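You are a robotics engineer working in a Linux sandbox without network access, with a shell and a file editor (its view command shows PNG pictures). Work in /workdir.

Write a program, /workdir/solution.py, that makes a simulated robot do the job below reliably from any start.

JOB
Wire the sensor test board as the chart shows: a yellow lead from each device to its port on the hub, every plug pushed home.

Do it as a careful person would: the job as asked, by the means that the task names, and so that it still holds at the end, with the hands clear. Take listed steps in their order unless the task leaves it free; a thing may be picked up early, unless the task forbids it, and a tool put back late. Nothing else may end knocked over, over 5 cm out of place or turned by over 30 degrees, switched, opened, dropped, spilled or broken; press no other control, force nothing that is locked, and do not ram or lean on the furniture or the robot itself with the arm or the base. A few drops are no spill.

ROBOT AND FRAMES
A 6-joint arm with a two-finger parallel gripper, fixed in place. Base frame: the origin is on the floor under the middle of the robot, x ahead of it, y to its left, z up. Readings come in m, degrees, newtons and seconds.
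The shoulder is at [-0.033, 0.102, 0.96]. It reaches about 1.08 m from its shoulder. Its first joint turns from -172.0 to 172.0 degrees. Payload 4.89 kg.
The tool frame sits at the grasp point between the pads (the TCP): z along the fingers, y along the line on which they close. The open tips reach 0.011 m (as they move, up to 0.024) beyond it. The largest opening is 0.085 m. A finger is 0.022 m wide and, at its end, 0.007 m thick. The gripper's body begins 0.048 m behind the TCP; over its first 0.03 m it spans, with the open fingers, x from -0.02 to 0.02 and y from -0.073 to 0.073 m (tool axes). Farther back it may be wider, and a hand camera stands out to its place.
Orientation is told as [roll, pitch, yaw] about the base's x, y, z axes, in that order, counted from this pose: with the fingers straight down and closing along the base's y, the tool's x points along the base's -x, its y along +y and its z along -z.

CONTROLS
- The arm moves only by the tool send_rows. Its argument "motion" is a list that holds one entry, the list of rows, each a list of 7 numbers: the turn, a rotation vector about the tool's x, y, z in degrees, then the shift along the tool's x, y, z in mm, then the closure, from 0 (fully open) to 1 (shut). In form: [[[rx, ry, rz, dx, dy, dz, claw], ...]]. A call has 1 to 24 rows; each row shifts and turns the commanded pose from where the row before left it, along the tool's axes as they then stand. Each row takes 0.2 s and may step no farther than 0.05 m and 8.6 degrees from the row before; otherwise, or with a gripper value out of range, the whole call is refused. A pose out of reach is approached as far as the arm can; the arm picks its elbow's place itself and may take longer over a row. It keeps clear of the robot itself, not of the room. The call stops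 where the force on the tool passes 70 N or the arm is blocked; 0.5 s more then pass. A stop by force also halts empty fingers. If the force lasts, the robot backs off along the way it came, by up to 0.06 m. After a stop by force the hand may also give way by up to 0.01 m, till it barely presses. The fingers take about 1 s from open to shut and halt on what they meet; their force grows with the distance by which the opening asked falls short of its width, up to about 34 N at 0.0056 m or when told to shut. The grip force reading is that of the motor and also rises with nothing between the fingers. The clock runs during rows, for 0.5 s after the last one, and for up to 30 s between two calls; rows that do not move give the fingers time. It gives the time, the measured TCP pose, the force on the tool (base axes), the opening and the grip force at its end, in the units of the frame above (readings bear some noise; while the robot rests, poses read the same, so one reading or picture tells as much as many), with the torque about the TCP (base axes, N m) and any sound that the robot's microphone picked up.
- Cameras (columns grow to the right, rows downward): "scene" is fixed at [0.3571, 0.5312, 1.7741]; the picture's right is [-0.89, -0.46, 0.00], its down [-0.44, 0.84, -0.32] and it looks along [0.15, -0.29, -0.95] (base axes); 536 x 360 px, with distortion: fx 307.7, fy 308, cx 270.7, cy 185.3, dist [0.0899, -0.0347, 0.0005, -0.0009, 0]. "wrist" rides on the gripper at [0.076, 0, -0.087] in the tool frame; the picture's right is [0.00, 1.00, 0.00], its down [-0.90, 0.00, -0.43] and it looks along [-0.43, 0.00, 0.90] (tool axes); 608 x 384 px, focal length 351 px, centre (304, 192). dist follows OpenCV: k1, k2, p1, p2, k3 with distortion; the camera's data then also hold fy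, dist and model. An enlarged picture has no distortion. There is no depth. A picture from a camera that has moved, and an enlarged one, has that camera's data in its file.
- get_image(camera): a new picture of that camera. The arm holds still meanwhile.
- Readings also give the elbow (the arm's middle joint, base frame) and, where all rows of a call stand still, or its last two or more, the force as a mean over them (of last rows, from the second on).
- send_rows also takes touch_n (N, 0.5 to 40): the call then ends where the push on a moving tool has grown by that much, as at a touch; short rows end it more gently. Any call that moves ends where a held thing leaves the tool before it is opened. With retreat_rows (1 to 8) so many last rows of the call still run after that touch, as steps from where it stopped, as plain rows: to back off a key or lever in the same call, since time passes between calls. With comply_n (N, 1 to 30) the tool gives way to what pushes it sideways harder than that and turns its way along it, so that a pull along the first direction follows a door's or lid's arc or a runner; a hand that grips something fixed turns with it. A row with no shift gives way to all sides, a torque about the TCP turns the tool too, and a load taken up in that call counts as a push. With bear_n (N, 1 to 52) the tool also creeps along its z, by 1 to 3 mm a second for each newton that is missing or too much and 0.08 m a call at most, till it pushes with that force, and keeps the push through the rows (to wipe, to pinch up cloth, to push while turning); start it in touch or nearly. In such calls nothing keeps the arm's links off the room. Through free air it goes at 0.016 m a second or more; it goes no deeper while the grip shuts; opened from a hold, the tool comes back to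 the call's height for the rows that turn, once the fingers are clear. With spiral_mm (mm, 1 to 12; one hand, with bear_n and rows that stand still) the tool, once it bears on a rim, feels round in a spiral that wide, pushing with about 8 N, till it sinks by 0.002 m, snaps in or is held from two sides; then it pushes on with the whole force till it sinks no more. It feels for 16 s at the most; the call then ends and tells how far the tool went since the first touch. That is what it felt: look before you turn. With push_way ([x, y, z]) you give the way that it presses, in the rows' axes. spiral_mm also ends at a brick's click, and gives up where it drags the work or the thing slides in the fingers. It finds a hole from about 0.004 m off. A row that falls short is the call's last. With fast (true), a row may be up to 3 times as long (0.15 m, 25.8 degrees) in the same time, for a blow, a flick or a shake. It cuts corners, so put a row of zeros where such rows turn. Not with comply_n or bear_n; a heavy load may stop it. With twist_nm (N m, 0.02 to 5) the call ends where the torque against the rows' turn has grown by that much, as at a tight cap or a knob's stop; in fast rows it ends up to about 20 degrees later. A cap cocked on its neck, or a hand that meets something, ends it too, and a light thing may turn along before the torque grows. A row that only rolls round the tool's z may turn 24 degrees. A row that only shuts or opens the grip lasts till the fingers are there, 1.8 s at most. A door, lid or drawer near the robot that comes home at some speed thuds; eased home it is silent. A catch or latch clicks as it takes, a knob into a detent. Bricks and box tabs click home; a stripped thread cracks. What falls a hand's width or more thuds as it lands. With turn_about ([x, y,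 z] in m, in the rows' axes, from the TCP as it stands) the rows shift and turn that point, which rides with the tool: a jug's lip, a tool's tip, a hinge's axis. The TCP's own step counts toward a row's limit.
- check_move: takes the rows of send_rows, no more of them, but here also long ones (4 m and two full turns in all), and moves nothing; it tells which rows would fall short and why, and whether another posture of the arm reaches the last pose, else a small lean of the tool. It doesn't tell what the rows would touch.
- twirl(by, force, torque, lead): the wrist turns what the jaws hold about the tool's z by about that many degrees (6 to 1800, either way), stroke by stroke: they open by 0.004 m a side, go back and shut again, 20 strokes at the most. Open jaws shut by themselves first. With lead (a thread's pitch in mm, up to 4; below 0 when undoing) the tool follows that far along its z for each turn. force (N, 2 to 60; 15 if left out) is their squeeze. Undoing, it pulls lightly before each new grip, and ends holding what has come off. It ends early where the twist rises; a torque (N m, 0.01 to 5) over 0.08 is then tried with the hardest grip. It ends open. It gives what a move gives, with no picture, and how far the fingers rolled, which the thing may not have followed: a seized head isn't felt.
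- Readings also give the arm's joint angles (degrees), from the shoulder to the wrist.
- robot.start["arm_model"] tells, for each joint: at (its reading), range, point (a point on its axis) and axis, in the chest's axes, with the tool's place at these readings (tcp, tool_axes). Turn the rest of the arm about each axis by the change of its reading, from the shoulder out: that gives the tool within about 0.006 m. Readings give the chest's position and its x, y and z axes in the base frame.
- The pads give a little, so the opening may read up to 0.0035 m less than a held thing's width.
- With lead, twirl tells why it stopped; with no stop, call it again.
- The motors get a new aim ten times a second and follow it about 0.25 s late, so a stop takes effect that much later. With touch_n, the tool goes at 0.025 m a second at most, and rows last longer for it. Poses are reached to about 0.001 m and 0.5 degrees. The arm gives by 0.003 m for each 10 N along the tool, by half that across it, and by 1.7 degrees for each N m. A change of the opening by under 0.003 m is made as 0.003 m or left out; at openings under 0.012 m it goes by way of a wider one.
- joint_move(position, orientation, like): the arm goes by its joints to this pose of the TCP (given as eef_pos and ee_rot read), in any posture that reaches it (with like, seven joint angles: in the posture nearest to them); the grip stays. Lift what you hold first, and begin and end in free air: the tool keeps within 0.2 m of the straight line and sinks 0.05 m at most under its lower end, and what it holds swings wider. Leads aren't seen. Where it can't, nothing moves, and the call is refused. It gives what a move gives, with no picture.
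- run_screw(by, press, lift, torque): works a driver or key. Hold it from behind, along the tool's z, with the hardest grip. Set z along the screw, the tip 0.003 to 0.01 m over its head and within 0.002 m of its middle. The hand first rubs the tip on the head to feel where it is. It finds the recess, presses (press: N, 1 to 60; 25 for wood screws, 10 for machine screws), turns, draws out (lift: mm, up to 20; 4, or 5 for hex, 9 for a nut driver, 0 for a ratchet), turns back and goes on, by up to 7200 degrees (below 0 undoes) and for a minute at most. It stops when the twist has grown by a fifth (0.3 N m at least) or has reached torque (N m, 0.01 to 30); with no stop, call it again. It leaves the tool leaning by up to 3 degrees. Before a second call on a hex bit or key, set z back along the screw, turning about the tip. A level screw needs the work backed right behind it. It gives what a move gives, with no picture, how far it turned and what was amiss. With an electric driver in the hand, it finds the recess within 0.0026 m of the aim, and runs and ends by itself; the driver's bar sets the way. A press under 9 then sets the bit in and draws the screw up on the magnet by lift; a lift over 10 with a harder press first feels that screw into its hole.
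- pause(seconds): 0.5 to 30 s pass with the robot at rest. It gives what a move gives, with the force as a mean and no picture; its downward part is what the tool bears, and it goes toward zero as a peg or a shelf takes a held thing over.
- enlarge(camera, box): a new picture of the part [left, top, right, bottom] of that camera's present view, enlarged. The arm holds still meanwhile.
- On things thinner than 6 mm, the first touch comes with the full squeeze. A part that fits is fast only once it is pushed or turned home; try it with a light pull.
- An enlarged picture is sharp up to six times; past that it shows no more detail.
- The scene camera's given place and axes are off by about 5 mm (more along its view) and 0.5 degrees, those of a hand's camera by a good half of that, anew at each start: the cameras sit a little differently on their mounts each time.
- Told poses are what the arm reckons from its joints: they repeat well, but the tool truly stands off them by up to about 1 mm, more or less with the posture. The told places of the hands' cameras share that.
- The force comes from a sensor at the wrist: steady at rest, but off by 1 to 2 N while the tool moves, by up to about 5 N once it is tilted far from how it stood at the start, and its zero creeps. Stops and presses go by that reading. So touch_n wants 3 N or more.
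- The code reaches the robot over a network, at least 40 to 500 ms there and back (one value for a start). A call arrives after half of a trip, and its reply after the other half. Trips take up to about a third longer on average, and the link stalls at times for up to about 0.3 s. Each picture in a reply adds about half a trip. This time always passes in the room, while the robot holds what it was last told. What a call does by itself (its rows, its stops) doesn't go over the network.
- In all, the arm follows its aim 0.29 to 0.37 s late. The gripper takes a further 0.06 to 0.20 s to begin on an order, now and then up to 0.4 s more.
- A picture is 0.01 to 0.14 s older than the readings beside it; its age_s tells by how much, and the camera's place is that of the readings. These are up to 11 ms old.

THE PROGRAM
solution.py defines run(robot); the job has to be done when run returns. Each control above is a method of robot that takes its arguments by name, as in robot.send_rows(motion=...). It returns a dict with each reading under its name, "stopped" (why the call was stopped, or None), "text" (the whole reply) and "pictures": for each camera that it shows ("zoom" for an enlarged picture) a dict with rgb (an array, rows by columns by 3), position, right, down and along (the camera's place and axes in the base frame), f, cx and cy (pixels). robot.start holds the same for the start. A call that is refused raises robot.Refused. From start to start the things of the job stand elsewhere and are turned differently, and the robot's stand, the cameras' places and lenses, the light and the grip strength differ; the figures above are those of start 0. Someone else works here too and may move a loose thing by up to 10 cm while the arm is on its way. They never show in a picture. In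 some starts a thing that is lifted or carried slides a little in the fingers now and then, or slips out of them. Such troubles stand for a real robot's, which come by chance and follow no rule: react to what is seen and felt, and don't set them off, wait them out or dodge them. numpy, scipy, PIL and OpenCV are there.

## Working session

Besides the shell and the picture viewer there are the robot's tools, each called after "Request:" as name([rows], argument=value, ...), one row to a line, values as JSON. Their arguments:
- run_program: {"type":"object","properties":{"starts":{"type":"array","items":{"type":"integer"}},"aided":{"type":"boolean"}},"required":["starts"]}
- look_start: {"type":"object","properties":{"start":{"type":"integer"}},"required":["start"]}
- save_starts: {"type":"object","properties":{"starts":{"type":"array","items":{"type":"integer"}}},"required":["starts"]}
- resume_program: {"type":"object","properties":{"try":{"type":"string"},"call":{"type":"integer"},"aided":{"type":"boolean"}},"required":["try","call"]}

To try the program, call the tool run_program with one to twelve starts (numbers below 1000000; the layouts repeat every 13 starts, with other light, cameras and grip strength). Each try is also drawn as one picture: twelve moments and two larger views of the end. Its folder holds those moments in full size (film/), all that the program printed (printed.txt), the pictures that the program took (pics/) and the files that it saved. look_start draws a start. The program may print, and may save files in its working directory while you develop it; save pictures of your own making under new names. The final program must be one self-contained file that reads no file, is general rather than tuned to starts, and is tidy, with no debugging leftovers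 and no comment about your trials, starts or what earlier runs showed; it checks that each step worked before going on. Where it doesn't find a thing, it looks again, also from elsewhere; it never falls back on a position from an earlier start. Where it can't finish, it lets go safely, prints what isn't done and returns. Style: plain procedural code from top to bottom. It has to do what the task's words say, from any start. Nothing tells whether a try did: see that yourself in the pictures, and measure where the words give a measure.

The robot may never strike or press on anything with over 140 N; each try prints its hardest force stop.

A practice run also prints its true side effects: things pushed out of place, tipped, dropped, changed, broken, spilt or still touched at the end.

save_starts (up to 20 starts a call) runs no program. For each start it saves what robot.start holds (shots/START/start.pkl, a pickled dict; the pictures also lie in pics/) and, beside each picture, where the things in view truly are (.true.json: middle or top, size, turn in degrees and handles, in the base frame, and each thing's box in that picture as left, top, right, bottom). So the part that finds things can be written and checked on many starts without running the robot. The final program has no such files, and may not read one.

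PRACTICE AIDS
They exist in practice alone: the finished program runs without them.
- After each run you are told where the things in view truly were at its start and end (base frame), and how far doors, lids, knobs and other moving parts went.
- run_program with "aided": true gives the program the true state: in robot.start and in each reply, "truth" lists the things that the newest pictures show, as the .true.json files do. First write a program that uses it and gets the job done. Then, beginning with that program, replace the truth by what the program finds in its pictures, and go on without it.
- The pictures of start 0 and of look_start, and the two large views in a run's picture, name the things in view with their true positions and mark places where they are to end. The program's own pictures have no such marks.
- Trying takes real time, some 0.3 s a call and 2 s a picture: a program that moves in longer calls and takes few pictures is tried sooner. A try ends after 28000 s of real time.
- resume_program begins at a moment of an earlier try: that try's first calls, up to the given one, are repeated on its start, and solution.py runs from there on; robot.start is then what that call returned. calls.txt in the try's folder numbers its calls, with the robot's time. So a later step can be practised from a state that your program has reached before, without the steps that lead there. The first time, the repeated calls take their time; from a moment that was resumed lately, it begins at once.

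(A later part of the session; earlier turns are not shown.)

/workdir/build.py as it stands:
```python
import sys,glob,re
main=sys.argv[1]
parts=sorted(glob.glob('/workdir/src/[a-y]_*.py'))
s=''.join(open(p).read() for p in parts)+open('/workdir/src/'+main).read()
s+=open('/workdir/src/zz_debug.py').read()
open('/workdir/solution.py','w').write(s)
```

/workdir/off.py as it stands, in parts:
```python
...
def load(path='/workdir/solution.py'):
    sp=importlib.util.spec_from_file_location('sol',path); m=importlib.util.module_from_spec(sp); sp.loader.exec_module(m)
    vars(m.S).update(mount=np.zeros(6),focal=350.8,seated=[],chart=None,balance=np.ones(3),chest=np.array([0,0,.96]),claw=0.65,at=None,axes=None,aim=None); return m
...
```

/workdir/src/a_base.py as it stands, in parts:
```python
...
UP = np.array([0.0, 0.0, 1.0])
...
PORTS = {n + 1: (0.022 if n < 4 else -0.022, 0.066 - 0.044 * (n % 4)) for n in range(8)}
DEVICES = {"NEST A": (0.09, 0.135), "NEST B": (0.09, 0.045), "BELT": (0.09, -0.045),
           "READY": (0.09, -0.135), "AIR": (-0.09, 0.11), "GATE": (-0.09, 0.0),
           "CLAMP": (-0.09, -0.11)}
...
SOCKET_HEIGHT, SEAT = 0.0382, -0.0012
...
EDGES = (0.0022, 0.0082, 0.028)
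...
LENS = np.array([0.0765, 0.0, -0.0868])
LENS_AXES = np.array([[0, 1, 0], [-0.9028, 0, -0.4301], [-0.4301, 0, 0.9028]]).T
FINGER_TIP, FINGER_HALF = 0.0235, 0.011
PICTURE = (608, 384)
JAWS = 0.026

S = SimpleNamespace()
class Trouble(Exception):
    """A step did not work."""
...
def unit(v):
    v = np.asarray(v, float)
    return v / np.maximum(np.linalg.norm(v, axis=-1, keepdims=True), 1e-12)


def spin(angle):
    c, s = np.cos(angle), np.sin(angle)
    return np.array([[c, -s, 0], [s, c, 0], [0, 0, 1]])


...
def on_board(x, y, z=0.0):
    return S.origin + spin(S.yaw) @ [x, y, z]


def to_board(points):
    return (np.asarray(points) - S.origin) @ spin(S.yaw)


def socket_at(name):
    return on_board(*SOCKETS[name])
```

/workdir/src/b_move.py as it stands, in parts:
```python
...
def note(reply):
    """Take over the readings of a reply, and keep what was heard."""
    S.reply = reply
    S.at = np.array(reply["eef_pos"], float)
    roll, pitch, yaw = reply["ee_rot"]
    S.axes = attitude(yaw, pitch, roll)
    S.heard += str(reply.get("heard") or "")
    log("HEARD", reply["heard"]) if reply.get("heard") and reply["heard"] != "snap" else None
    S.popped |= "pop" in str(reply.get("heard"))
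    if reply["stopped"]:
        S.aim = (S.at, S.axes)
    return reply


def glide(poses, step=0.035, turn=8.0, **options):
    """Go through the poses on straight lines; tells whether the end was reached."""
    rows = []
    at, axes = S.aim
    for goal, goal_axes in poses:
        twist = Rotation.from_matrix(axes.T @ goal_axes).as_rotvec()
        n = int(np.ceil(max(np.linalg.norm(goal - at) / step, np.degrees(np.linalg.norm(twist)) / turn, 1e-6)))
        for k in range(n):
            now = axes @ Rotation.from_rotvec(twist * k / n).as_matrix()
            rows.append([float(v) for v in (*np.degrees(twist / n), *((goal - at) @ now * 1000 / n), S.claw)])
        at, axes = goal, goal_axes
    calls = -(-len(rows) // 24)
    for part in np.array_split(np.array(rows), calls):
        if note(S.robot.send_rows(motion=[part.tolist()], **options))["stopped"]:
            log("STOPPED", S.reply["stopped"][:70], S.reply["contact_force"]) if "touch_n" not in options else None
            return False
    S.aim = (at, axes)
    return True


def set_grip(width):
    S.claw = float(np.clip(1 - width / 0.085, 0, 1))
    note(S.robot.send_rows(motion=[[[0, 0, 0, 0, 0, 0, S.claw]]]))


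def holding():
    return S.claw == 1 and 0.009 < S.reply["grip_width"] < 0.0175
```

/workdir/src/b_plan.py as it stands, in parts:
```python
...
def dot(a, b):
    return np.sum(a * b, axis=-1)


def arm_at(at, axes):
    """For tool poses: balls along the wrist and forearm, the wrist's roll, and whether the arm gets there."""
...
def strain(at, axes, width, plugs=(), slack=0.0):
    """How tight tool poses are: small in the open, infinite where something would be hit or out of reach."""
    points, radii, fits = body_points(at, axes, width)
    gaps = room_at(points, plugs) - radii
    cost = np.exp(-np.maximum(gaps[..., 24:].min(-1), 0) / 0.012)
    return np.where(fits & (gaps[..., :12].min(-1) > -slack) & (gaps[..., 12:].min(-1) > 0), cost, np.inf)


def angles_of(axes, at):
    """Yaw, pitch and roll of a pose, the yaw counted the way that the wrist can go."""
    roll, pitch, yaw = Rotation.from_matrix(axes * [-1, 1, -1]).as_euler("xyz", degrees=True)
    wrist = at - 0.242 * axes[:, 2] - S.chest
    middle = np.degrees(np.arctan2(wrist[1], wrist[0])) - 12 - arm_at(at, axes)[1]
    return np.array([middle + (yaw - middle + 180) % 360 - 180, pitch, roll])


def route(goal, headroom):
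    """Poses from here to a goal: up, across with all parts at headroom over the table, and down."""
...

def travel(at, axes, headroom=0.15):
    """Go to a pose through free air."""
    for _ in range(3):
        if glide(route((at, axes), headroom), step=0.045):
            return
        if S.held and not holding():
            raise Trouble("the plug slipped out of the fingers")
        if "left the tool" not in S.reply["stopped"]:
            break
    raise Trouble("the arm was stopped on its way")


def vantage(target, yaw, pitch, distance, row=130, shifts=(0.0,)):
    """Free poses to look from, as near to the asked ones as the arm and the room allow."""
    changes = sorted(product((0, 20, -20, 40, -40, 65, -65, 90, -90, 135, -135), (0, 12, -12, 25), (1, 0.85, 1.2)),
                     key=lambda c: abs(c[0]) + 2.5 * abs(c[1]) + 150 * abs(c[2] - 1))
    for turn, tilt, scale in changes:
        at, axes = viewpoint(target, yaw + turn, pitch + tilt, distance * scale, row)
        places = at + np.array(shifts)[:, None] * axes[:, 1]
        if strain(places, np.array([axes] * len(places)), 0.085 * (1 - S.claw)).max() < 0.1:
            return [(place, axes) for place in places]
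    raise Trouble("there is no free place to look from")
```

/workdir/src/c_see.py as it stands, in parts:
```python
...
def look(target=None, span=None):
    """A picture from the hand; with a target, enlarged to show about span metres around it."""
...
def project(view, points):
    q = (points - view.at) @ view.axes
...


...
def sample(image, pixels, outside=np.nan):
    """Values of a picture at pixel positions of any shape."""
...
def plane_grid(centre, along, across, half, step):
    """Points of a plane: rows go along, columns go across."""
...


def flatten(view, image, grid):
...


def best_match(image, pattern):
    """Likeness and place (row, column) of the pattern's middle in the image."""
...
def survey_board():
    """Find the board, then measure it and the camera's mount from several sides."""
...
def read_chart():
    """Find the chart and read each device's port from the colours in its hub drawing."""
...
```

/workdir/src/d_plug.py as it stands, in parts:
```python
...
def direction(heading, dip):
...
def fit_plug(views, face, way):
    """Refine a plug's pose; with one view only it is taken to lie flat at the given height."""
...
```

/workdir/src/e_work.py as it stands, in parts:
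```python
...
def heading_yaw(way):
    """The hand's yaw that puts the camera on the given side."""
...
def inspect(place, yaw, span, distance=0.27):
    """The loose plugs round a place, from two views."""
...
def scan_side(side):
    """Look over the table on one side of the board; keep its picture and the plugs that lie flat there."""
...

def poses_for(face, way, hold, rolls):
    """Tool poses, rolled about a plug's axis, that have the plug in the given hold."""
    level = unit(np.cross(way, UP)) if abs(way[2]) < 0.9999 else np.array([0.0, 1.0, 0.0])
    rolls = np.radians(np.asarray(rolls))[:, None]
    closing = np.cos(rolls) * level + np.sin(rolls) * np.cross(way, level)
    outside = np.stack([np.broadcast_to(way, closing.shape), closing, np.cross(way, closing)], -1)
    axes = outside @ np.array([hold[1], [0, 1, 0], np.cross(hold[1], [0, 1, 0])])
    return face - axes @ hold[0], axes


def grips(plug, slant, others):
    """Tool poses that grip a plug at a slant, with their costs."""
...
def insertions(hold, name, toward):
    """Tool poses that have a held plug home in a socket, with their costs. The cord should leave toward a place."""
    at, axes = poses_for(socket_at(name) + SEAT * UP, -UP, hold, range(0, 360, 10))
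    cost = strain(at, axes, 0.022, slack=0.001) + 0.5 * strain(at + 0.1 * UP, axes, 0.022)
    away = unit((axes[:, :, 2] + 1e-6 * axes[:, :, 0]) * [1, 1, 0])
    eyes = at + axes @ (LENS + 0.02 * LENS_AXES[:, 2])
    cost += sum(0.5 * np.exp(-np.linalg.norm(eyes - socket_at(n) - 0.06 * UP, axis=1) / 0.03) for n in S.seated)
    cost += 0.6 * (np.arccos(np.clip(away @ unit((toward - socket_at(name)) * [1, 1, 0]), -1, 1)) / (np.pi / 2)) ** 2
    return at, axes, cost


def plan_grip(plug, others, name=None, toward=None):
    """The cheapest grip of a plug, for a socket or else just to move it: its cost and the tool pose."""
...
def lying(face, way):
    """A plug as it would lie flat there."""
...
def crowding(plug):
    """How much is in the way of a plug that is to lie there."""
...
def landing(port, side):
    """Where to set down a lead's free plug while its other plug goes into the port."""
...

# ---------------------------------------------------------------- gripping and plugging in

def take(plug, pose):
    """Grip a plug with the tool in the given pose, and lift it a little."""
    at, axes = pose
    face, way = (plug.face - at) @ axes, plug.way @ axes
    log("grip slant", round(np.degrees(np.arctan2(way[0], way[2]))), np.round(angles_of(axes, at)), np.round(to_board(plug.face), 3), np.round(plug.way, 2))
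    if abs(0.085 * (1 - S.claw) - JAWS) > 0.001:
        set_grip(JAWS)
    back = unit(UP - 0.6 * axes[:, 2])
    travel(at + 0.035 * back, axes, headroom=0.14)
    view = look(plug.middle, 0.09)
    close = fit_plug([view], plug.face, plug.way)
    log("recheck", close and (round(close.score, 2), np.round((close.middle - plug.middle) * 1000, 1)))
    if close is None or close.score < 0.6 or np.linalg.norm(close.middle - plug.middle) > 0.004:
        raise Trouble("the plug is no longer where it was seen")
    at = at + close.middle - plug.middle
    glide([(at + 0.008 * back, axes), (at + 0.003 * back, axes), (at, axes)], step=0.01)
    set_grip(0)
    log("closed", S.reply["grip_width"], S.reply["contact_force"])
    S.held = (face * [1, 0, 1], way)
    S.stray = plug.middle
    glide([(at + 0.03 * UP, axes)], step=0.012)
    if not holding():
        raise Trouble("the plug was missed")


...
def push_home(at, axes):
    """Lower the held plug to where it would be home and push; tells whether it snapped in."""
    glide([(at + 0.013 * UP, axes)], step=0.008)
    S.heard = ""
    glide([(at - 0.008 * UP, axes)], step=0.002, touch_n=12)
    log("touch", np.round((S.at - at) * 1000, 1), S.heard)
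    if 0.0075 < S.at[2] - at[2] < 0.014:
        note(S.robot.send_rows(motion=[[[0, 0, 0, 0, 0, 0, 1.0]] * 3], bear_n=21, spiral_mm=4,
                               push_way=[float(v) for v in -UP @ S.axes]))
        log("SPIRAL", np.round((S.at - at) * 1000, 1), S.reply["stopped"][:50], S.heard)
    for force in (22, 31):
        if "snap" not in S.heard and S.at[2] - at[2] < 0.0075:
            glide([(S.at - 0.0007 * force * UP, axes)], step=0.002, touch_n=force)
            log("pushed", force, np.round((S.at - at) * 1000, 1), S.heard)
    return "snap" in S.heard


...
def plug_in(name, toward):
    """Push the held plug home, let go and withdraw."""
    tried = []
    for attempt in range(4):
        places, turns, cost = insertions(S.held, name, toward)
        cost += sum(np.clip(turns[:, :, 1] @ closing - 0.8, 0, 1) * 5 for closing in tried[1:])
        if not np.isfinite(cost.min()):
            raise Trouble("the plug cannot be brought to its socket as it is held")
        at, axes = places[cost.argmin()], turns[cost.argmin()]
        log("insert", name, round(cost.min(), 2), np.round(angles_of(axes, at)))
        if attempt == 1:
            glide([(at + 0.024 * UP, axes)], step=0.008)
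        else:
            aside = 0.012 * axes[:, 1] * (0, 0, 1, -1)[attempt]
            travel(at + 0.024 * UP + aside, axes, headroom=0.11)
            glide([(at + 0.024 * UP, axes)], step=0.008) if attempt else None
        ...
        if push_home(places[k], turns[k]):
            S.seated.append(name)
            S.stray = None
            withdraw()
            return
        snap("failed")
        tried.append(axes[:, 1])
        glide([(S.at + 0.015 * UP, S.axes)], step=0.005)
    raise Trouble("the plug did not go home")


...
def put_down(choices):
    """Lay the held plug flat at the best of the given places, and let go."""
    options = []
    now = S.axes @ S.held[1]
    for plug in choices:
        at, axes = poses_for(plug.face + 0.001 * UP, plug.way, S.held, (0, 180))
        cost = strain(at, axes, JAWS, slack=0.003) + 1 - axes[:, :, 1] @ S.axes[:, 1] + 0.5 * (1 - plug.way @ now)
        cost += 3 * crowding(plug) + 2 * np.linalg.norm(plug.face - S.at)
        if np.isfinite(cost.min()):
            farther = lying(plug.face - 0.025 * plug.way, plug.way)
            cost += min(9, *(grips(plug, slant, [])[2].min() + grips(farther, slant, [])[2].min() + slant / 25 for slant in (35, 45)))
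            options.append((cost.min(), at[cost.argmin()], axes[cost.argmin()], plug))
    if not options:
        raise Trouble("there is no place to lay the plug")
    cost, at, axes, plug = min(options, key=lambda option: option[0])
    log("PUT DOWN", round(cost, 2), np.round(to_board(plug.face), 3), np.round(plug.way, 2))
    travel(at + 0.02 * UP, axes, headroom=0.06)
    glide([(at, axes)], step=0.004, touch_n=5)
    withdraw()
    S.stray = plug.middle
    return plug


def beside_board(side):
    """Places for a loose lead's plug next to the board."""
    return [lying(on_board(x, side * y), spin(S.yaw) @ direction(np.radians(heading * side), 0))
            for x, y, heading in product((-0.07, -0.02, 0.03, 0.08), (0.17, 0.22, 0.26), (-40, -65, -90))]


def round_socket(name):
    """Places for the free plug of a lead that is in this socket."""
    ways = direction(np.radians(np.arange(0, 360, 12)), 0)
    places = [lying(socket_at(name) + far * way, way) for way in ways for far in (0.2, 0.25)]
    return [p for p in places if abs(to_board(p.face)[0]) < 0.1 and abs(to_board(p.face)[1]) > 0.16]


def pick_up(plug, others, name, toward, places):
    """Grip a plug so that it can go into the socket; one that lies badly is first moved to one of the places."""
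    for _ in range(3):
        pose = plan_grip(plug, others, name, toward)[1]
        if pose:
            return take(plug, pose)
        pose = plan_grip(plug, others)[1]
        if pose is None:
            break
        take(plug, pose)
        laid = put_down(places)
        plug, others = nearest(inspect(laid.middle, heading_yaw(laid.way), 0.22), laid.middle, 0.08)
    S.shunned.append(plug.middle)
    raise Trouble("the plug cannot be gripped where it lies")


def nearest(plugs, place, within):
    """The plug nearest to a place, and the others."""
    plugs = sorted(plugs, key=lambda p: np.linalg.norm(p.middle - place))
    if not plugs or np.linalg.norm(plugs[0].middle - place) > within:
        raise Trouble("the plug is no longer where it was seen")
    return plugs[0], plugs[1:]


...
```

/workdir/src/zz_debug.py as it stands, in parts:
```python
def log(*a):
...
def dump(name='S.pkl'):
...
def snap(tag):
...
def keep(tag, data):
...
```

```bash
cd /workdir; cp -r src src_v1; python3 - <<'E'
import re
p='src/b_move.py'; s=open(p).read()
s=s.replace('''    if reply["stopped"]:
        S.aim = (S.at, S.axes)
    return reply
''','''    S.halt = reply["stopped"] or ("out of reach" if "out of reach" in reply["text"] else "")
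    if S.halt:
        S.aim = (S.at, S.axes)
''')
s=s.replace('''        if note(S.robot.send_rows(motion=[part.tolist()], **options))["stopped"]:
            log("STOPPED", S.reply["stopped"][:70], S.reply["contact_force"]) if "touch_n" not in options else None
            return False
''','''        note(S.robot.send_rows(motion=[part.tolist()], **options))
        if S.halt:
            log("STOPPED", S.halt[:70], S.reply["contact_force"]) if options.get("touch_n", 0) < 10 or "reach" in S.halt else None
            return False
''')
open(p,'w').write(s)

p='src/b_plan.py'; s=open(p).read()
old=s[s.index('def travel('):s.index('def vantage(')]
new='''def travel(at, axes, headroom=0.15):
    """Go to a pose through free air."""
    for _ in range(3):
        arrived = glide(route((at, axes), headroom), step=0.045)
        if S.held and not holding():
            raise Trouble("the plug slipped out of the fingers")
        if arrived:
            return
        if "left the tool" not in S.halt and "out of reach" not in S.halt:
            break
    raise Trouble("the arm was stopped on its way")


'''
s=s.replace(old,new)
open(p,'w').write(s)

p='src/e_work.py'; s=open(p).read()
head=s[:s.index('# ---------------------------------------------------------------- gripping and plugging in')]
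head=head.replace('''    away = unit((axes[:, :, 2] + 1e-6 * axes[:, :, 0]) * [1, 1, 0])
''','''    away = unit(axes[:, :, 0] * [1, 1, 0]) * (1 if hold[1][0] < -0.4 else -1)
''')
head=head.replace('''def poses_for(''','''def upright():
    """Face and way, in the tool frame, of a plug that is gripped from behind."""
    return np.array([0, 0, FINGER_TIP + 0.0095]), np.array([0.0, 0.0, 1.0])


def poses_for(''')
open('src/e_plan.py','w').write(head)
E
rm src/e_work.py
cat > src/f_grip.py <<'E'
# ---------------------------------------------------------------- gripping and plugging in

def take(plug, pose):
    """Grip a plug with the tool in the given pose, and lift it a little."""
    at, axes = pose
    face, way = (plug.face - at) @ axes, plug.way @ axes
    log("grip slant", round(np.degrees(np.arctan2(way[0], way[2]))), np.round(angles_of(axes, at)), np.round(to_board(plug.face), 3), np.round(plug.way, 2))
    back = unit(UP - 0.6 * axes[:, 2])
    travel(at + 0.035 * back, axes, headroom=0.14)
    for gap in (0.012, 0.0):
        close = fit_plug([look(plug.middle, 0.09)], plug.face, plug.way)
        log("recheck", close and (round(close.score, 2), np.round((close.middle - plug.middle) * 1000, 1)))
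        if close is None or close.score < 0.6 or np.linalg.norm(close.middle - plug.middle) > 0.006:
            raise Trouble("the plug is no longer where it was seen")
        at, plug = at + close.middle - plug.middle, close
        glide([(at + (gap + 0.003) * back, axes), (at + gap * back, axes)], step=0.008)
    set_grip(0)
    log("closed", S.reply["grip_width"], S.reply["contact_force"])
    S.stray = plug.middle
    if holding():
        S.held = (face * [1, 0, 1], way)
        glide([(at + 0.03 * UP, axes)], step=0.012)
    if not holding():
        raise Trouble("the plug was missed")


def measure_hold():
    """Find how the held plug sits between the fingers, from the edges of its band and body."""
    face, way = S.held
    view = look(S.at + S.axes @ (face - 0.01 * way), 0.1)
    slant = np.arctan2(way[0], way[2])
    slide, side, turn = (v.reshape(-1, 1) for v in np.meshgrid(
        np.arange(-0.01, 0.0101, 0.00025), np.arange(-0.004, 0.0041, 0.001), np.radians(np.arange(-24, 25, 2))))
    ways = np.hstack([np.sin(slant + turn), 0 * turn, np.cos(slant + turn)])
    faces = face + 0.015 * (ways - way) + slide * way + side * np.cross([0, 1, 0], way)
    fronts = np.cross([0, 1, 0], ways) * np.sign(np.cross([0, 1, 0], way) @ (LENS - face))
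    arc = np.radians(np.linspace(-36, 36, 5))[:, None]
    rim = 0.007 * (np.cos(arc) * fronts[:, None] + np.sin(arc) * [0, 1, 0])
    pixels_per_mm = view.f / 130
    red = cv2.GaussianBlur(np.log(view.rgb[..., 0] + 8), (0, 0), 0.35 * pixels_per_mm)
    rise = np.gradient(red, axis=0) * pixels_per_mm * (-1 if (way @ LENS_AXES)[1] > 0 else 1)
    steps = [sample(rise, project(view, view.tool_at + ((faces - s * ways)[:, None] + rim) @ view.tool_axes.T), 0).mean(-1)
             for s in EDGES]
    band = np.minimum(-steps[0], 1) + np.minimum(steps[1], 1)
    score = band + np.minimum(np.abs(steps[2]), 0.5) - 0.03 * ((slide / 0.004) ** 2 + (side / 0.0012) ** 2 + (turn / 0.14) ** 2)[:, 0]
    k = score.argmax()
    log("hold", np.round([slide[k, 0] * 1000, side[k, 0] * 1000, np.degrees(turn[k, 0])], 1), np.round([v[k] for v in steps], 2))
    keep("hold", (view, S.held, (faces[k], ways[k])))
    if min(-steps[0][k], steps[1][k]) > 0.15:
        S.held = (faces[k], ways[k])


def see_socket(name):
    """The socket's place as the camera shows it now, or as surveyed if its hole does not stand out."""
    view = look(socket_at(name) + 0.01 * UP, 0.1)
    step = 0.0002
    grid = plane_grid(socket_at(name), np.eye(3)[0], np.eye(3)[1], (0.0075, 0.0075), step)
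    patch = plane_grid(np.zeros(3), np.eye(3)[0], np.eye(3)[1], (0.0055, 0.0055), step)
    hole = np.clip((np.linalg.norm(patch, axis=-1) - 0.0031) / 0.0005 + 0.5, 0, 1)
    score, place = best_match(flatten(view, view.rgb.mean(2), grid), hole)
    log("hole", round(score, 2), np.round((grid[place] - socket_at(name)) * 1000, 1))
    keep("hole", view)
    return grid[place] if score > 0.8 else socket_at(name)


def pose_over(place, hold, axes):
    """The tool pose, turned like the given axes, that has a plug upright with its face at the place."""
    places, turns = poses_for(place, -UP, hold, range(0, 360, 2))
    k = dot(turns[:, :, 1], axes[:, 1]).argmax()
    return places[k], turns[k]


def push_home(at, axes):
    """Lower the held plug to where it would be home and push; tells whether it snapped in."""
    glide([(at + 0.013 * UP, axes)], step=0.006)
    S.heard = ""
    glide([(at - 0.008 * UP, axes)], step=0.002, touch_n=12)
    log("touch", np.round((S.at - at) * 1000, 1), S.heard)
    if 0.0075 < S.at[2] - at[2] < 0.014:
        note(S.robot.send_rows(motion=[[[0, 0, 0, 0, 0, 0, 1.0]] * 3], bear_n=21, spiral_mm=4,
                               push_way=[float(v) for v in -UP @ S.axes]))
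        S.aim = (S.at, S.axes)
        log("SPIRAL", np.round((S.at - at) * 1000, 1), S.halt[:50], S.heard)
    for force in (22, 31):
        if "snap" not in S.heard and S.at[2] - at[2] < 0.0075:
            glide([(S.at - 0.0007 * force * UP, axes)], step=0.002, touch_n=force)
            log("pushed", force, np.round((S.at - at) * 1000, 1), S.heard)
    return "snap" in S.heard


def release():
    """Ease off and open the fingers a little."""
    glide([(S.at + 0.0005 * UP, S.axes)])
    set_grip(JAWS)
    S.held = None


def withdraw():
    """Draw the open fingers back from a plug and up."""
    back = -S.axes[:, 2]
    glide([(S.at + 0.02 * back + 0.01 * UP, S.axes), (S.at + 0.05 * back + 0.07 * UP, S.axes)], step=0.015)


def plug_in(name, toward):
    """Push the held plug home and open the fingers."""
    tried = []
    for attempt in range(4):
        places, turns, cost = insertions(S.held, name, toward)
        cost += sum(np.clip(turns[:, :, 1] @ closing - 0.8, 0, 1) * 5 for closing in tried[1:])
        if not np.isfinite(cost.min()):
            raise Trouble("the plug cannot be brought to its socket as it is held")
        at, axes = places[cost.argmin()], turns[cost.argmin()]
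        log("insert", name, round(cost.min(), 2), np.round(angles_of(axes, at)))
        travel(at + HOVER * UP, axes, headroom=0.12)
        measure_hold()
        at, axes = pose_over(socket_at(name) + SEAT * UP, S.held, axes)
        aside = 0.012 * direction(2.1 * attempt, 0) * (attempt > 0)
        glide([(at + HOVER * UP + aside, axes), (at + 0.022 * UP + aside, axes), (at + 0.02 * UP, axes)], step=0.016)
        if S.halt or not holding():
            raise Trouble("the plug did not get to its socket")
        if push_home(*pose_over(see_socket(name) + SEAT * UP, S.held, axes)):
            S.seated.append(name)
            release()
            return
        snap("failed")
        tried.append(axes[:, 1])
        glide([(S.at + 0.02 * UP, S.axes)], step=0.005)
    raise Trouble("the plug did not go home")


def pull_out(name):
    """With the fingers open round a seated plug or above it: grip it from behind and pull it out."""
    at, axes = pose_over(socket_at(name) + SEAT * UP, upright(), S.axes)
    glide([(at + 0.002 * UP, axes), (at, axes)], step=0.01, turn=5.0)
    set_grip(0)
    log("regrip", S.reply["grip_width"], S.reply["contact_force"])
    if not holding():
        raise Trouble("the seated plug was missed")
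    S.heard, others_popped = "", S.popped
    glide([(at + 0.018 * UP, axes)], step=0.003, touch_n=35)
    log("pulled", S.heard, S.halt[:40])
    if "pop" not in S.heard:
        raise Trouble("the plug did not come out")
    S.seated.remove(name)
    S.held, S.popped = upright(), others_popped


def lay_out(name, port, spot):
    """Lift the whole lead, set its free plug down at the spot, in line with the port, and go on toward a socket."""
    at, axes, cost = insertions(S.held, name, spot)
    inward = unit((socket_at(port) - spot) * [1, 1, 0])
    path = [at - socket_at(name) + spot + out * inward + up * UP for out, up in ((0.03, 0.32), (0.03, 0.25), (0.11, 0.225))]
    k = (cost + 10 * sum(~arm_at(places, axes)[2] for places in path)).argmin()
    travel(path[0][k], axes[k], headroom=0.32)
    note(S.robot.pause(seconds=1.0))
    glide([(places[k], axes[k]) for places in path[1:]] + [(at[k] + HOVER * UP, axes[k])], step=0.02)
    S.stray = spot
    if not holding():
        raise Trouble("the plug slipped out of the fingers")


def put_down(choices):
    """Lay the held plug flat at the best of the given places, and let go."""
    options = []
    now = S.axes @ S.held[1]
    for plug in choices:
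        at, axes = poses_for(plug.face + 0.001 * UP, plug.way, S.held, (0, 180))
        cost = strain(at, axes, JAWS, slack=0.003) + 1 - axes[:, :, 1] @ S.axes[:, 1] + 0.5 * (1 - plug.way @ now)
        cost += 3 * crowding(plug) + 2 * np.linalg.norm(plug.face - S.at)
        if np.isfinite(cost.min()):
            farther = lying(plug.face - 0.025 * plug.way, plug.way)
            cost += min(9, *(grips(plug, slant, [])[2].min() + grips(farther, slant, [])[2].min() + slant / 25 for slant in (35, 45)))
            options.append((cost.min(), at[cost.argmin()], axes[cost.argmin()], plug))
    if not options:
        raise Trouble("there is no place to lay the plug")
    cost, at, axes, plug = min(options, key=lambda option: option[0])
    log("PUT DOWN", round(cost, 2), np.round(to_board(plug.face), 3), np.round(plug.way, 2))
    travel(at + 0.02 * UP, axes, headroom=0.06)
    glide([(at, axes)], step=0.004, touch_n=5)
    release()
    withdraw()
    S.stray = plug.middle
    return plug


def beside_board(side):
    """Places for a loose lead's plug next to the board."""
    return [lying(on_board(x, side * y), spin(S.yaw) @ direction(np.radians(heading * side), 0))
            for x, y, heading in product((-0.07, -0.02, 0.03, 0.08), (0.17, 0.22, 0.26), (-40, -65, -90))]


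def round_socket(name):
    """Places for the free plug of a lead that is in this socket."""
    ways = direction(np.radians(np.arange(0, 360, 12)), 0)
    places = [lying(socket_at(name) + far * way, way) for way in ways for far in (0.2, 0.25)]
    return [p for p in places if abs(to_board(p.face)[0]) < 0.1 and abs(to_board(p.face)[1]) > 0.16]


def nearest(plugs, place, within):
    """The plug nearest to a place, and the others."""
    plugs = sorted((p for p in plugs if p.score > 0.75), key=lambda p: np.linalg.norm(p.middle - place))
    if not plugs or np.linalg.norm(plugs[0].middle - place) > within:
        S.shunned.append(place)
        raise Trouble("no plug is where one was expected")
    return plugs[0], plugs[1:]


def pick_up(plug, others, name, toward, places):
    """Grip a plug so that it can go into the socket; one that lies badly is first moved to one of the places."""
    for _ in range(3):
        pose = plan_grip(plug, others, name, toward)[1]
        if pose:
            return take(plug, pose)
        pose = plan_grip(plug, others)[1]
        if pose is None:
            break
        take(plug, pose)
        laid = put_down(places)
        plug, others = nearest(inspect(laid.middle, heading_yaw(laid.way), 0.22), laid.middle, 0.08)
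    S.shunned.append(plug.middle)
    raise Trouble("the plug cannot be gripped where it lies")


E
cat > src/g_job.py <<'E'
# ---------------------------------------------------------------- the job

def fresh(plug):
    return all(np.linalg.norm(plug.middle - place) > 0.012 for place in S.shunned)


def in_open(plug):
    return np.abs(to_board(plug.middle)[:2]).max() > 0.135


def search(places, wanted):
    """Look at the places in turn until wanted plugs show; gives those and all that were seen there."""
    for place in places:
        plugs = inspect(np.array([*place[:2], S.table + 0.015]), -80 * np.sign(to_board(place)[1]), 0.4, 0.32)
        found = [p for p in plugs if fresh(p) and wanted(p)]
        if found:
            return found, plugs
    return [], []


def start_lead(first, port, side):
    """Take a loose lead, lay it out toward the given side and push one of its plugs into the first socket."""
    plugs = []
    if S.stray is not None:
        plugs = search([S.stray], lambda p: p.score > 0.7 and in_open(p) and not rested(p))[0]
    for where in (side, -side):
        plugs = plugs or [p for p in scan_side(where) if fresh(p)]
    everywhere = [on_board(x, y) for y in (0.3, -0.3, 0.1, -0.1, 0.45, -0.45) for x in (-0.07, 0.15)]
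    plugs = plugs or search(everywhere, lambda p: p.score > 0.7)[0]
    if not plugs:
        S.shunned.clear()
        raise Trouble("no loose lead was found")
    spot = landing(port, side)
    plug = min(plugs, key=lambda p: min(plan_grip(p, [q for q in plugs if q is not p], first, spot)[0], 5)
               + 8 * np.linalg.norm(p.face - spot))
    plug, others = nearest(inspect(plug.middle, heading_yaw(plug.way), 0.18), plug.middle, 0.03)
    pick_up(plug, others, first, spot, beside_board(np.sign(to_board(plug.face)[1])))
    lay_out(first, port, spot)
    plug_in(first, spot)
    if first != port:
        pull_out(first)
        plug_in(port, spot)
    withdraw()


def rested(plug):
    """Whether the plug still lies as it did before the present lead was taken."""
    return any(np.linalg.norm(plug.middle - p.middle) < 0.008 and plug.way @ p.way > 0.9
               for view in S.sides.values() for p in view.plugs)


def finish_lead(device, port):
    """Find the free plug of the lead that is in the port, and push it into the device."""
    def doubt(plug):
        out = (plug.face - socket_at(port)) * [1, 1, 0]
        return 5 * rested(plug) + 5 * (np.linalg.norm(out) > 0.345) + 1 - unit(plug.way * [1, 1, 0]) @ unit(out)

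    side = np.sign(to_board(S.stray)[1])
    wanted, plugs = search([S.stray, on_board(0.1, 0.22 * side), on_board(-0.1, 0.22 * side)],
                           lambda p: in_open(p) and doubt(p) < 1.0)
    snap("lying")
    if not wanted:
        S.stray = None
        raise Trouble("the lead's free plug was not found")
    plug = min(wanted, key=lambda p: doubt(p) - 2 * p.score)
    others = [p for p in plugs if p is not plug and p.score > 0.75]
    if plug.score < 0.82:
        plug, others = nearest(inspect(plug.middle, heading_yaw(plug.way), 0.18), plug.middle, 0.015)
    pick_up(plug, others, device, socket_at(port), round_socket(port))
    plug_in(device, socket_at(port))
    withdraw()
    S.stray = None
    snap("done")


def relay_lead(source, port, side):
    """Pull a half-wired lead out by its seated plug, lay it out anew and push that plug into the port."""
    raise SystemExit


def check_plugs():
    """Look at the plugs from three sides, and strike those from the list that do not sit at their depth."""
    S.popped = False
    shares = []
    for yaw, pitch in ((0, 8), (85, 8), (-85, 8)):
        travel(*vantage(S.origin + 0.02 * UP, np.degrees(S.yaw) + yaw, pitch, 0.42, 110)[0])
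        view = look(S.origin + 0.02 * UP, 0.48)
        keep("check", view)
        row = []
        for name in S.seated:
            front = unit((view.at - socket_at(name)) * [1, 1, 0])
            rim = 0.007 * np.array([spin(angle) @ front for angle in (-0.6, 0, 0.6)])
            points = socket_at(name) + rim + np.array([0.011, 0.014, 0.02])[:, None, None] * UP
            row.append(sample(view.yellow, project(view, points)).mean(1).min())
        shares.append(row)
    log("check", S.seated, np.round(np.array(shares, float) * 9).tolist())
    S.seated = [name for name, seen in zip(S.seated, np.transpose(shares)) if np.sum(seen < 0.4) < 2]


def let_go():
    """After trouble: set down what the hand still holds beside the hub, open it and rise."""
    if S.held and not holding():
        S.stray = S.at
    elif S.held:
        side = 1 if to_board(S.at if S.stray is None else S.stray)[1] > 0 else -1
        S.stray = on_board(0, side * 0.2, -SOCKET_HEIGHT)
        at, axes = poses_for(S.stray + 0.03 * UP, -UP, S.held, range(0, 360, 10))
        cost = np.minimum(strain(at, axes, JAWS), 9) - axes[:, :, 1] @ S.axes[:, 1]
        glide(route((at[cost.argmin()], axes[cost.argmin()]), 0.12))
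        glide([(S.at - 0.025 * UP, S.axes)], step=0.004, touch_n=5)
    release()
    withdraw()


def wire(device, port):
    """Take the next step toward a lead from this device to its port."""
    side = np.sign(PORTS[port][1] if abs(PORTS[port][1]) > 0.04 else DEVICES[device][1] or PORTS[port][1])
    if device in S.seated or port in S.seated and S.stray is None:
        relay_lead(device if device in S.seated else port, port, side)
    elif port not in S.seated:
        start_lead(port if len(S.seated) < S.direct else device, port, side)
    finish_lead(device, port)


E
cat > src/z_main.py <<'E'
def run(robot):
    S.robot, S.chest, S.focal = robot, np.array(robot.start["chest position"]), robot.start["pictures"]["wrist"]["f"]
    S.table, S.origin, S.chart = S.chest[2] - 0.22, None, None
    S.mount, S.balance = np.zeros(6), np.ones(3)
    S.claw, S.held, S.heard, S.popped = 0.0, None, "", False
    S.seated, S.sides, S.shunned, S.landings, S.stray = [], {}, [], [], None
    note(robot.start)
    S.aim = (S.at, S.axes)
    survey_board()
    pairs = read_chart()
    set_grip(JAWS)
    scan_side(-1)
    if S.origin[0] < 0.6:
        order, S.direct = ["BELT", "NEST B", "GATE", "CLAMP", "NEST A", "AIR", "READY"], 6
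    else:
        order, S.direct = ["BELT", "NEST A", "CLAMP", "NEST B", "GATE", "AIR", "READY"], 4
    troubles = 0
    while troubles < 5:
        todo = [device for device in order if device not in S.seated or pairs[device] not in S.seated]
        if not todo:
            break
        log("=====", todo[0])
        dump(f"S{S.reply['time_s']:04.0f}.pkl")
        try:
            wire(todo[0], pairs[todo[0]])
            S.landings, S.shunned = [], []
        except Trouble as trouble:
            troubles += 1
            log("TROUBLE", trouble)
            snap("trouble")
            let_go()
        except SystemExit:
            break
        if S.popped:
            check_plugs()
    check_plugs()
    print("\n" * 3, "SEATED", len(S.seated), "." * 3000)


E
sed -i 's/^JAWS = 0.026/JAWS = 0.026\nHOVER = 0.085/' src/a_base.py; python3 build.py z_main.py; python3 -c "import off; off.load()"
```

```text
(no output)
```

Request:
run_program(starts=[0,1], aided=true)

```text
start 0: the program ran to its end; ended at 917 s after 475 calls; force stops 0; side effects: none; picture: runs/020_start0/film.png
truly, at the start (base frame, m): yellow lead middle [0.498, 0.583, 0.743]; yellow plug middle [0.48, 0.483, 0.747], turned 8.0 degrees; yellow plug middle [0.52, 0.483, 0.747], turned 172.0 degrees; yellow lead middle [0.587, 0.556, 0.743]; yellow plug middle [0.556, 0.459, 0.747], turned 0.0 degrees; yellow plug middle [0.596, 0.454, 0.747], turned 165.0 degrees; yellow lead middle [0.689, 0.566, 0.743]; yellow plug middle [0.644, 0.475, 0.747], turned -9.0 degrees; yellow plug middle [0.682, 0.465, 0.747], turned 156.0 degrees; yellow lead middle [0.813, 0.547, 0.743]; yellow plug middle [0.767, 0.456, 0.747], turned -9.0 degrees; yellow plug middle [0.805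, 0.446, 0.747], turned 155.0 degrees; yellow lead middle [0.517, -0.128, 0.743]; yellow plug middle [0.517, -0.026, 0.747], turned -3.0 degrees; yellow plug middle [0.556, -0.033, 0.747], turned 155.0 degrees; yellow lead middle [0.604, -0.138, 0.743]
truly, at the end (base frame, m): yellow lead middle [0.652, 0.242, 0.827]; yellow plug middle [0.645, 0.165, 0.792], turned -110.0 degrees; yellow plug middle [0.577, 0.276, 0.792], turned -92.0 degrees; yellow lead middle [0.582, 0.236, 0.827]; yellow plug middle [0.533, 0.276, 0.793], turned -110.0 degrees; yellow plug middle [0.645, 0.255, 0.792], turned 32.0 degrees; yellow lead middle [0.571, 0.279, 0.81]; yellow plug middle [0.577, 0.188, 0.792], turned -74.0 degrees; yellow plug middle [0.645, 0.345, 0.792], turned 114.0 degrees; yellow lead middle [0.481, 0.266, 0.797]; yellow plug middle [0.533, 0.232, 0.792], turned -132.0 degrees; yellow plug middle [0.465, 0.32, 0.792], turned 170.0 degrees; yellow lead middle [0.466, 0.133, 0.831]; yellow plug middle [0.532, 0.144, 0.793], turned -60.0 degrees; yellow plug middle [0.465, 0.21, 0.794], turned -173.0 degrees; yellow lead middle [0.535, 0.165, 0.823]
.....................................................................................................................................................................................................................................................................................................................................................................................................................................................................................................................................................................................................................................................................................................................................................................................................................................................................................................................................................................................................................................................................................................................................................................................................................................................................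..............................................................................................................................................................................................................................................................................................................................................................................................................................................................................................................................................................................................................................................................................................................................................................................................................................................................................................................................................................................................................................................................................................................................................................................................................................................................................................................................

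start 1: the program ran to its end; ended at 954 s after 562 calls; force stops 0; side effects: none; picture: runs/020_start1/film.png
truly, at the start (base frame, m): yellow lead middle [0.573, 0.546, 0.743]; yellow plug middle [0.592, 0.446, 0.747], turned 29.0 degrees; yellow plug middle [0.629, 0.461, 0.747], turned -167.0 degrees; yellow lead middle [0.684, 0.577, 0.743]; yellow plug middle [0.709, 0.479, 0.747], turned 32.0 degrees; yellow plug middle [0.745, 0.496, 0.747], turned -163.0 degrees; yellow lead middle [0.915, 0.49, 0.743]; yellow plug middle [0.914, 0.388, 0.747], turned 17.0 degrees; yellow plug middle [0.953, 0.396, 0.747], turned -178.0 degrees; yellow lead middle [0.812, 0.545, 0.743]; yellow plug middle [0.786, 0.447, 0.747], turned 3.0 degrees; yellow plug middle [0.826, 0.444, 0.747], turned 167.0 degrees; yellow lead middle [0.575, -0.136, 0.743]; yellow plug middle [0.606, -0.039, 0.747], turned -20.0 degrees; yellow plug middle [0.641, -0.058, 0.747], turned 138.0 degrees; yellow lead middle [0.78, -0.168, 0.745]
truly, at the end (base frame, m): yellow lead middle [0.721, 0.221, 0.807]; yellow plug middle [0.795, 0.165, 0.792], turned -116.0 degrees; yellow plug middle [0.727, 0.276, 0.792], turned -68.0 degrees; yellow lead middle [0.763, 0.258, 0.837]; yellow plug middle [0.727, 0.188, 0.793], turned -110.0 degrees; yellow plug middle [0.795, 0.344, 0.792], turned -71.0 degrees; yellow lead middle [0.655, 0.291, 0.875]; yellow plug middle [0.683, 0.232, 0.792], turned -125.0 degrees; yellow plug middle [0.616, 0.319, 0.792], turned -92.0 degrees; yellow lead middle [0.749, 0.317, 0.834]; yellow plug middle [0.683, 0.276, 0.792], turned -141.0 degrees; yellow plug middle [0.795, 0.256, 0.792], turned 70.0 degrees; yellow lead middle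 [0.704, 0.139, 0.817]; yellow plug middle [0.615, 0.1, 0.792], turned 90.0 degrees; yellow plug middle [0.727, 0.232, 0.792], turned -90.0 degrees; yellow lead middle [0.773, 0.14, 0.834]
...................................................................................................................................................................................................................................................................................................................................................................................................................................................................................................................................................................................................................................................................................................................................................................................................................................................................................................................................................................................................................................................................................................................................................................................................................................................................................................................................................................................................................................................................................................................................................................................................................................................................................................................................................................................................................................................................................................................................................................................................................................................................................................................................................................................................................................................................................................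................................................................................................................................................................................................................................................................................................
```

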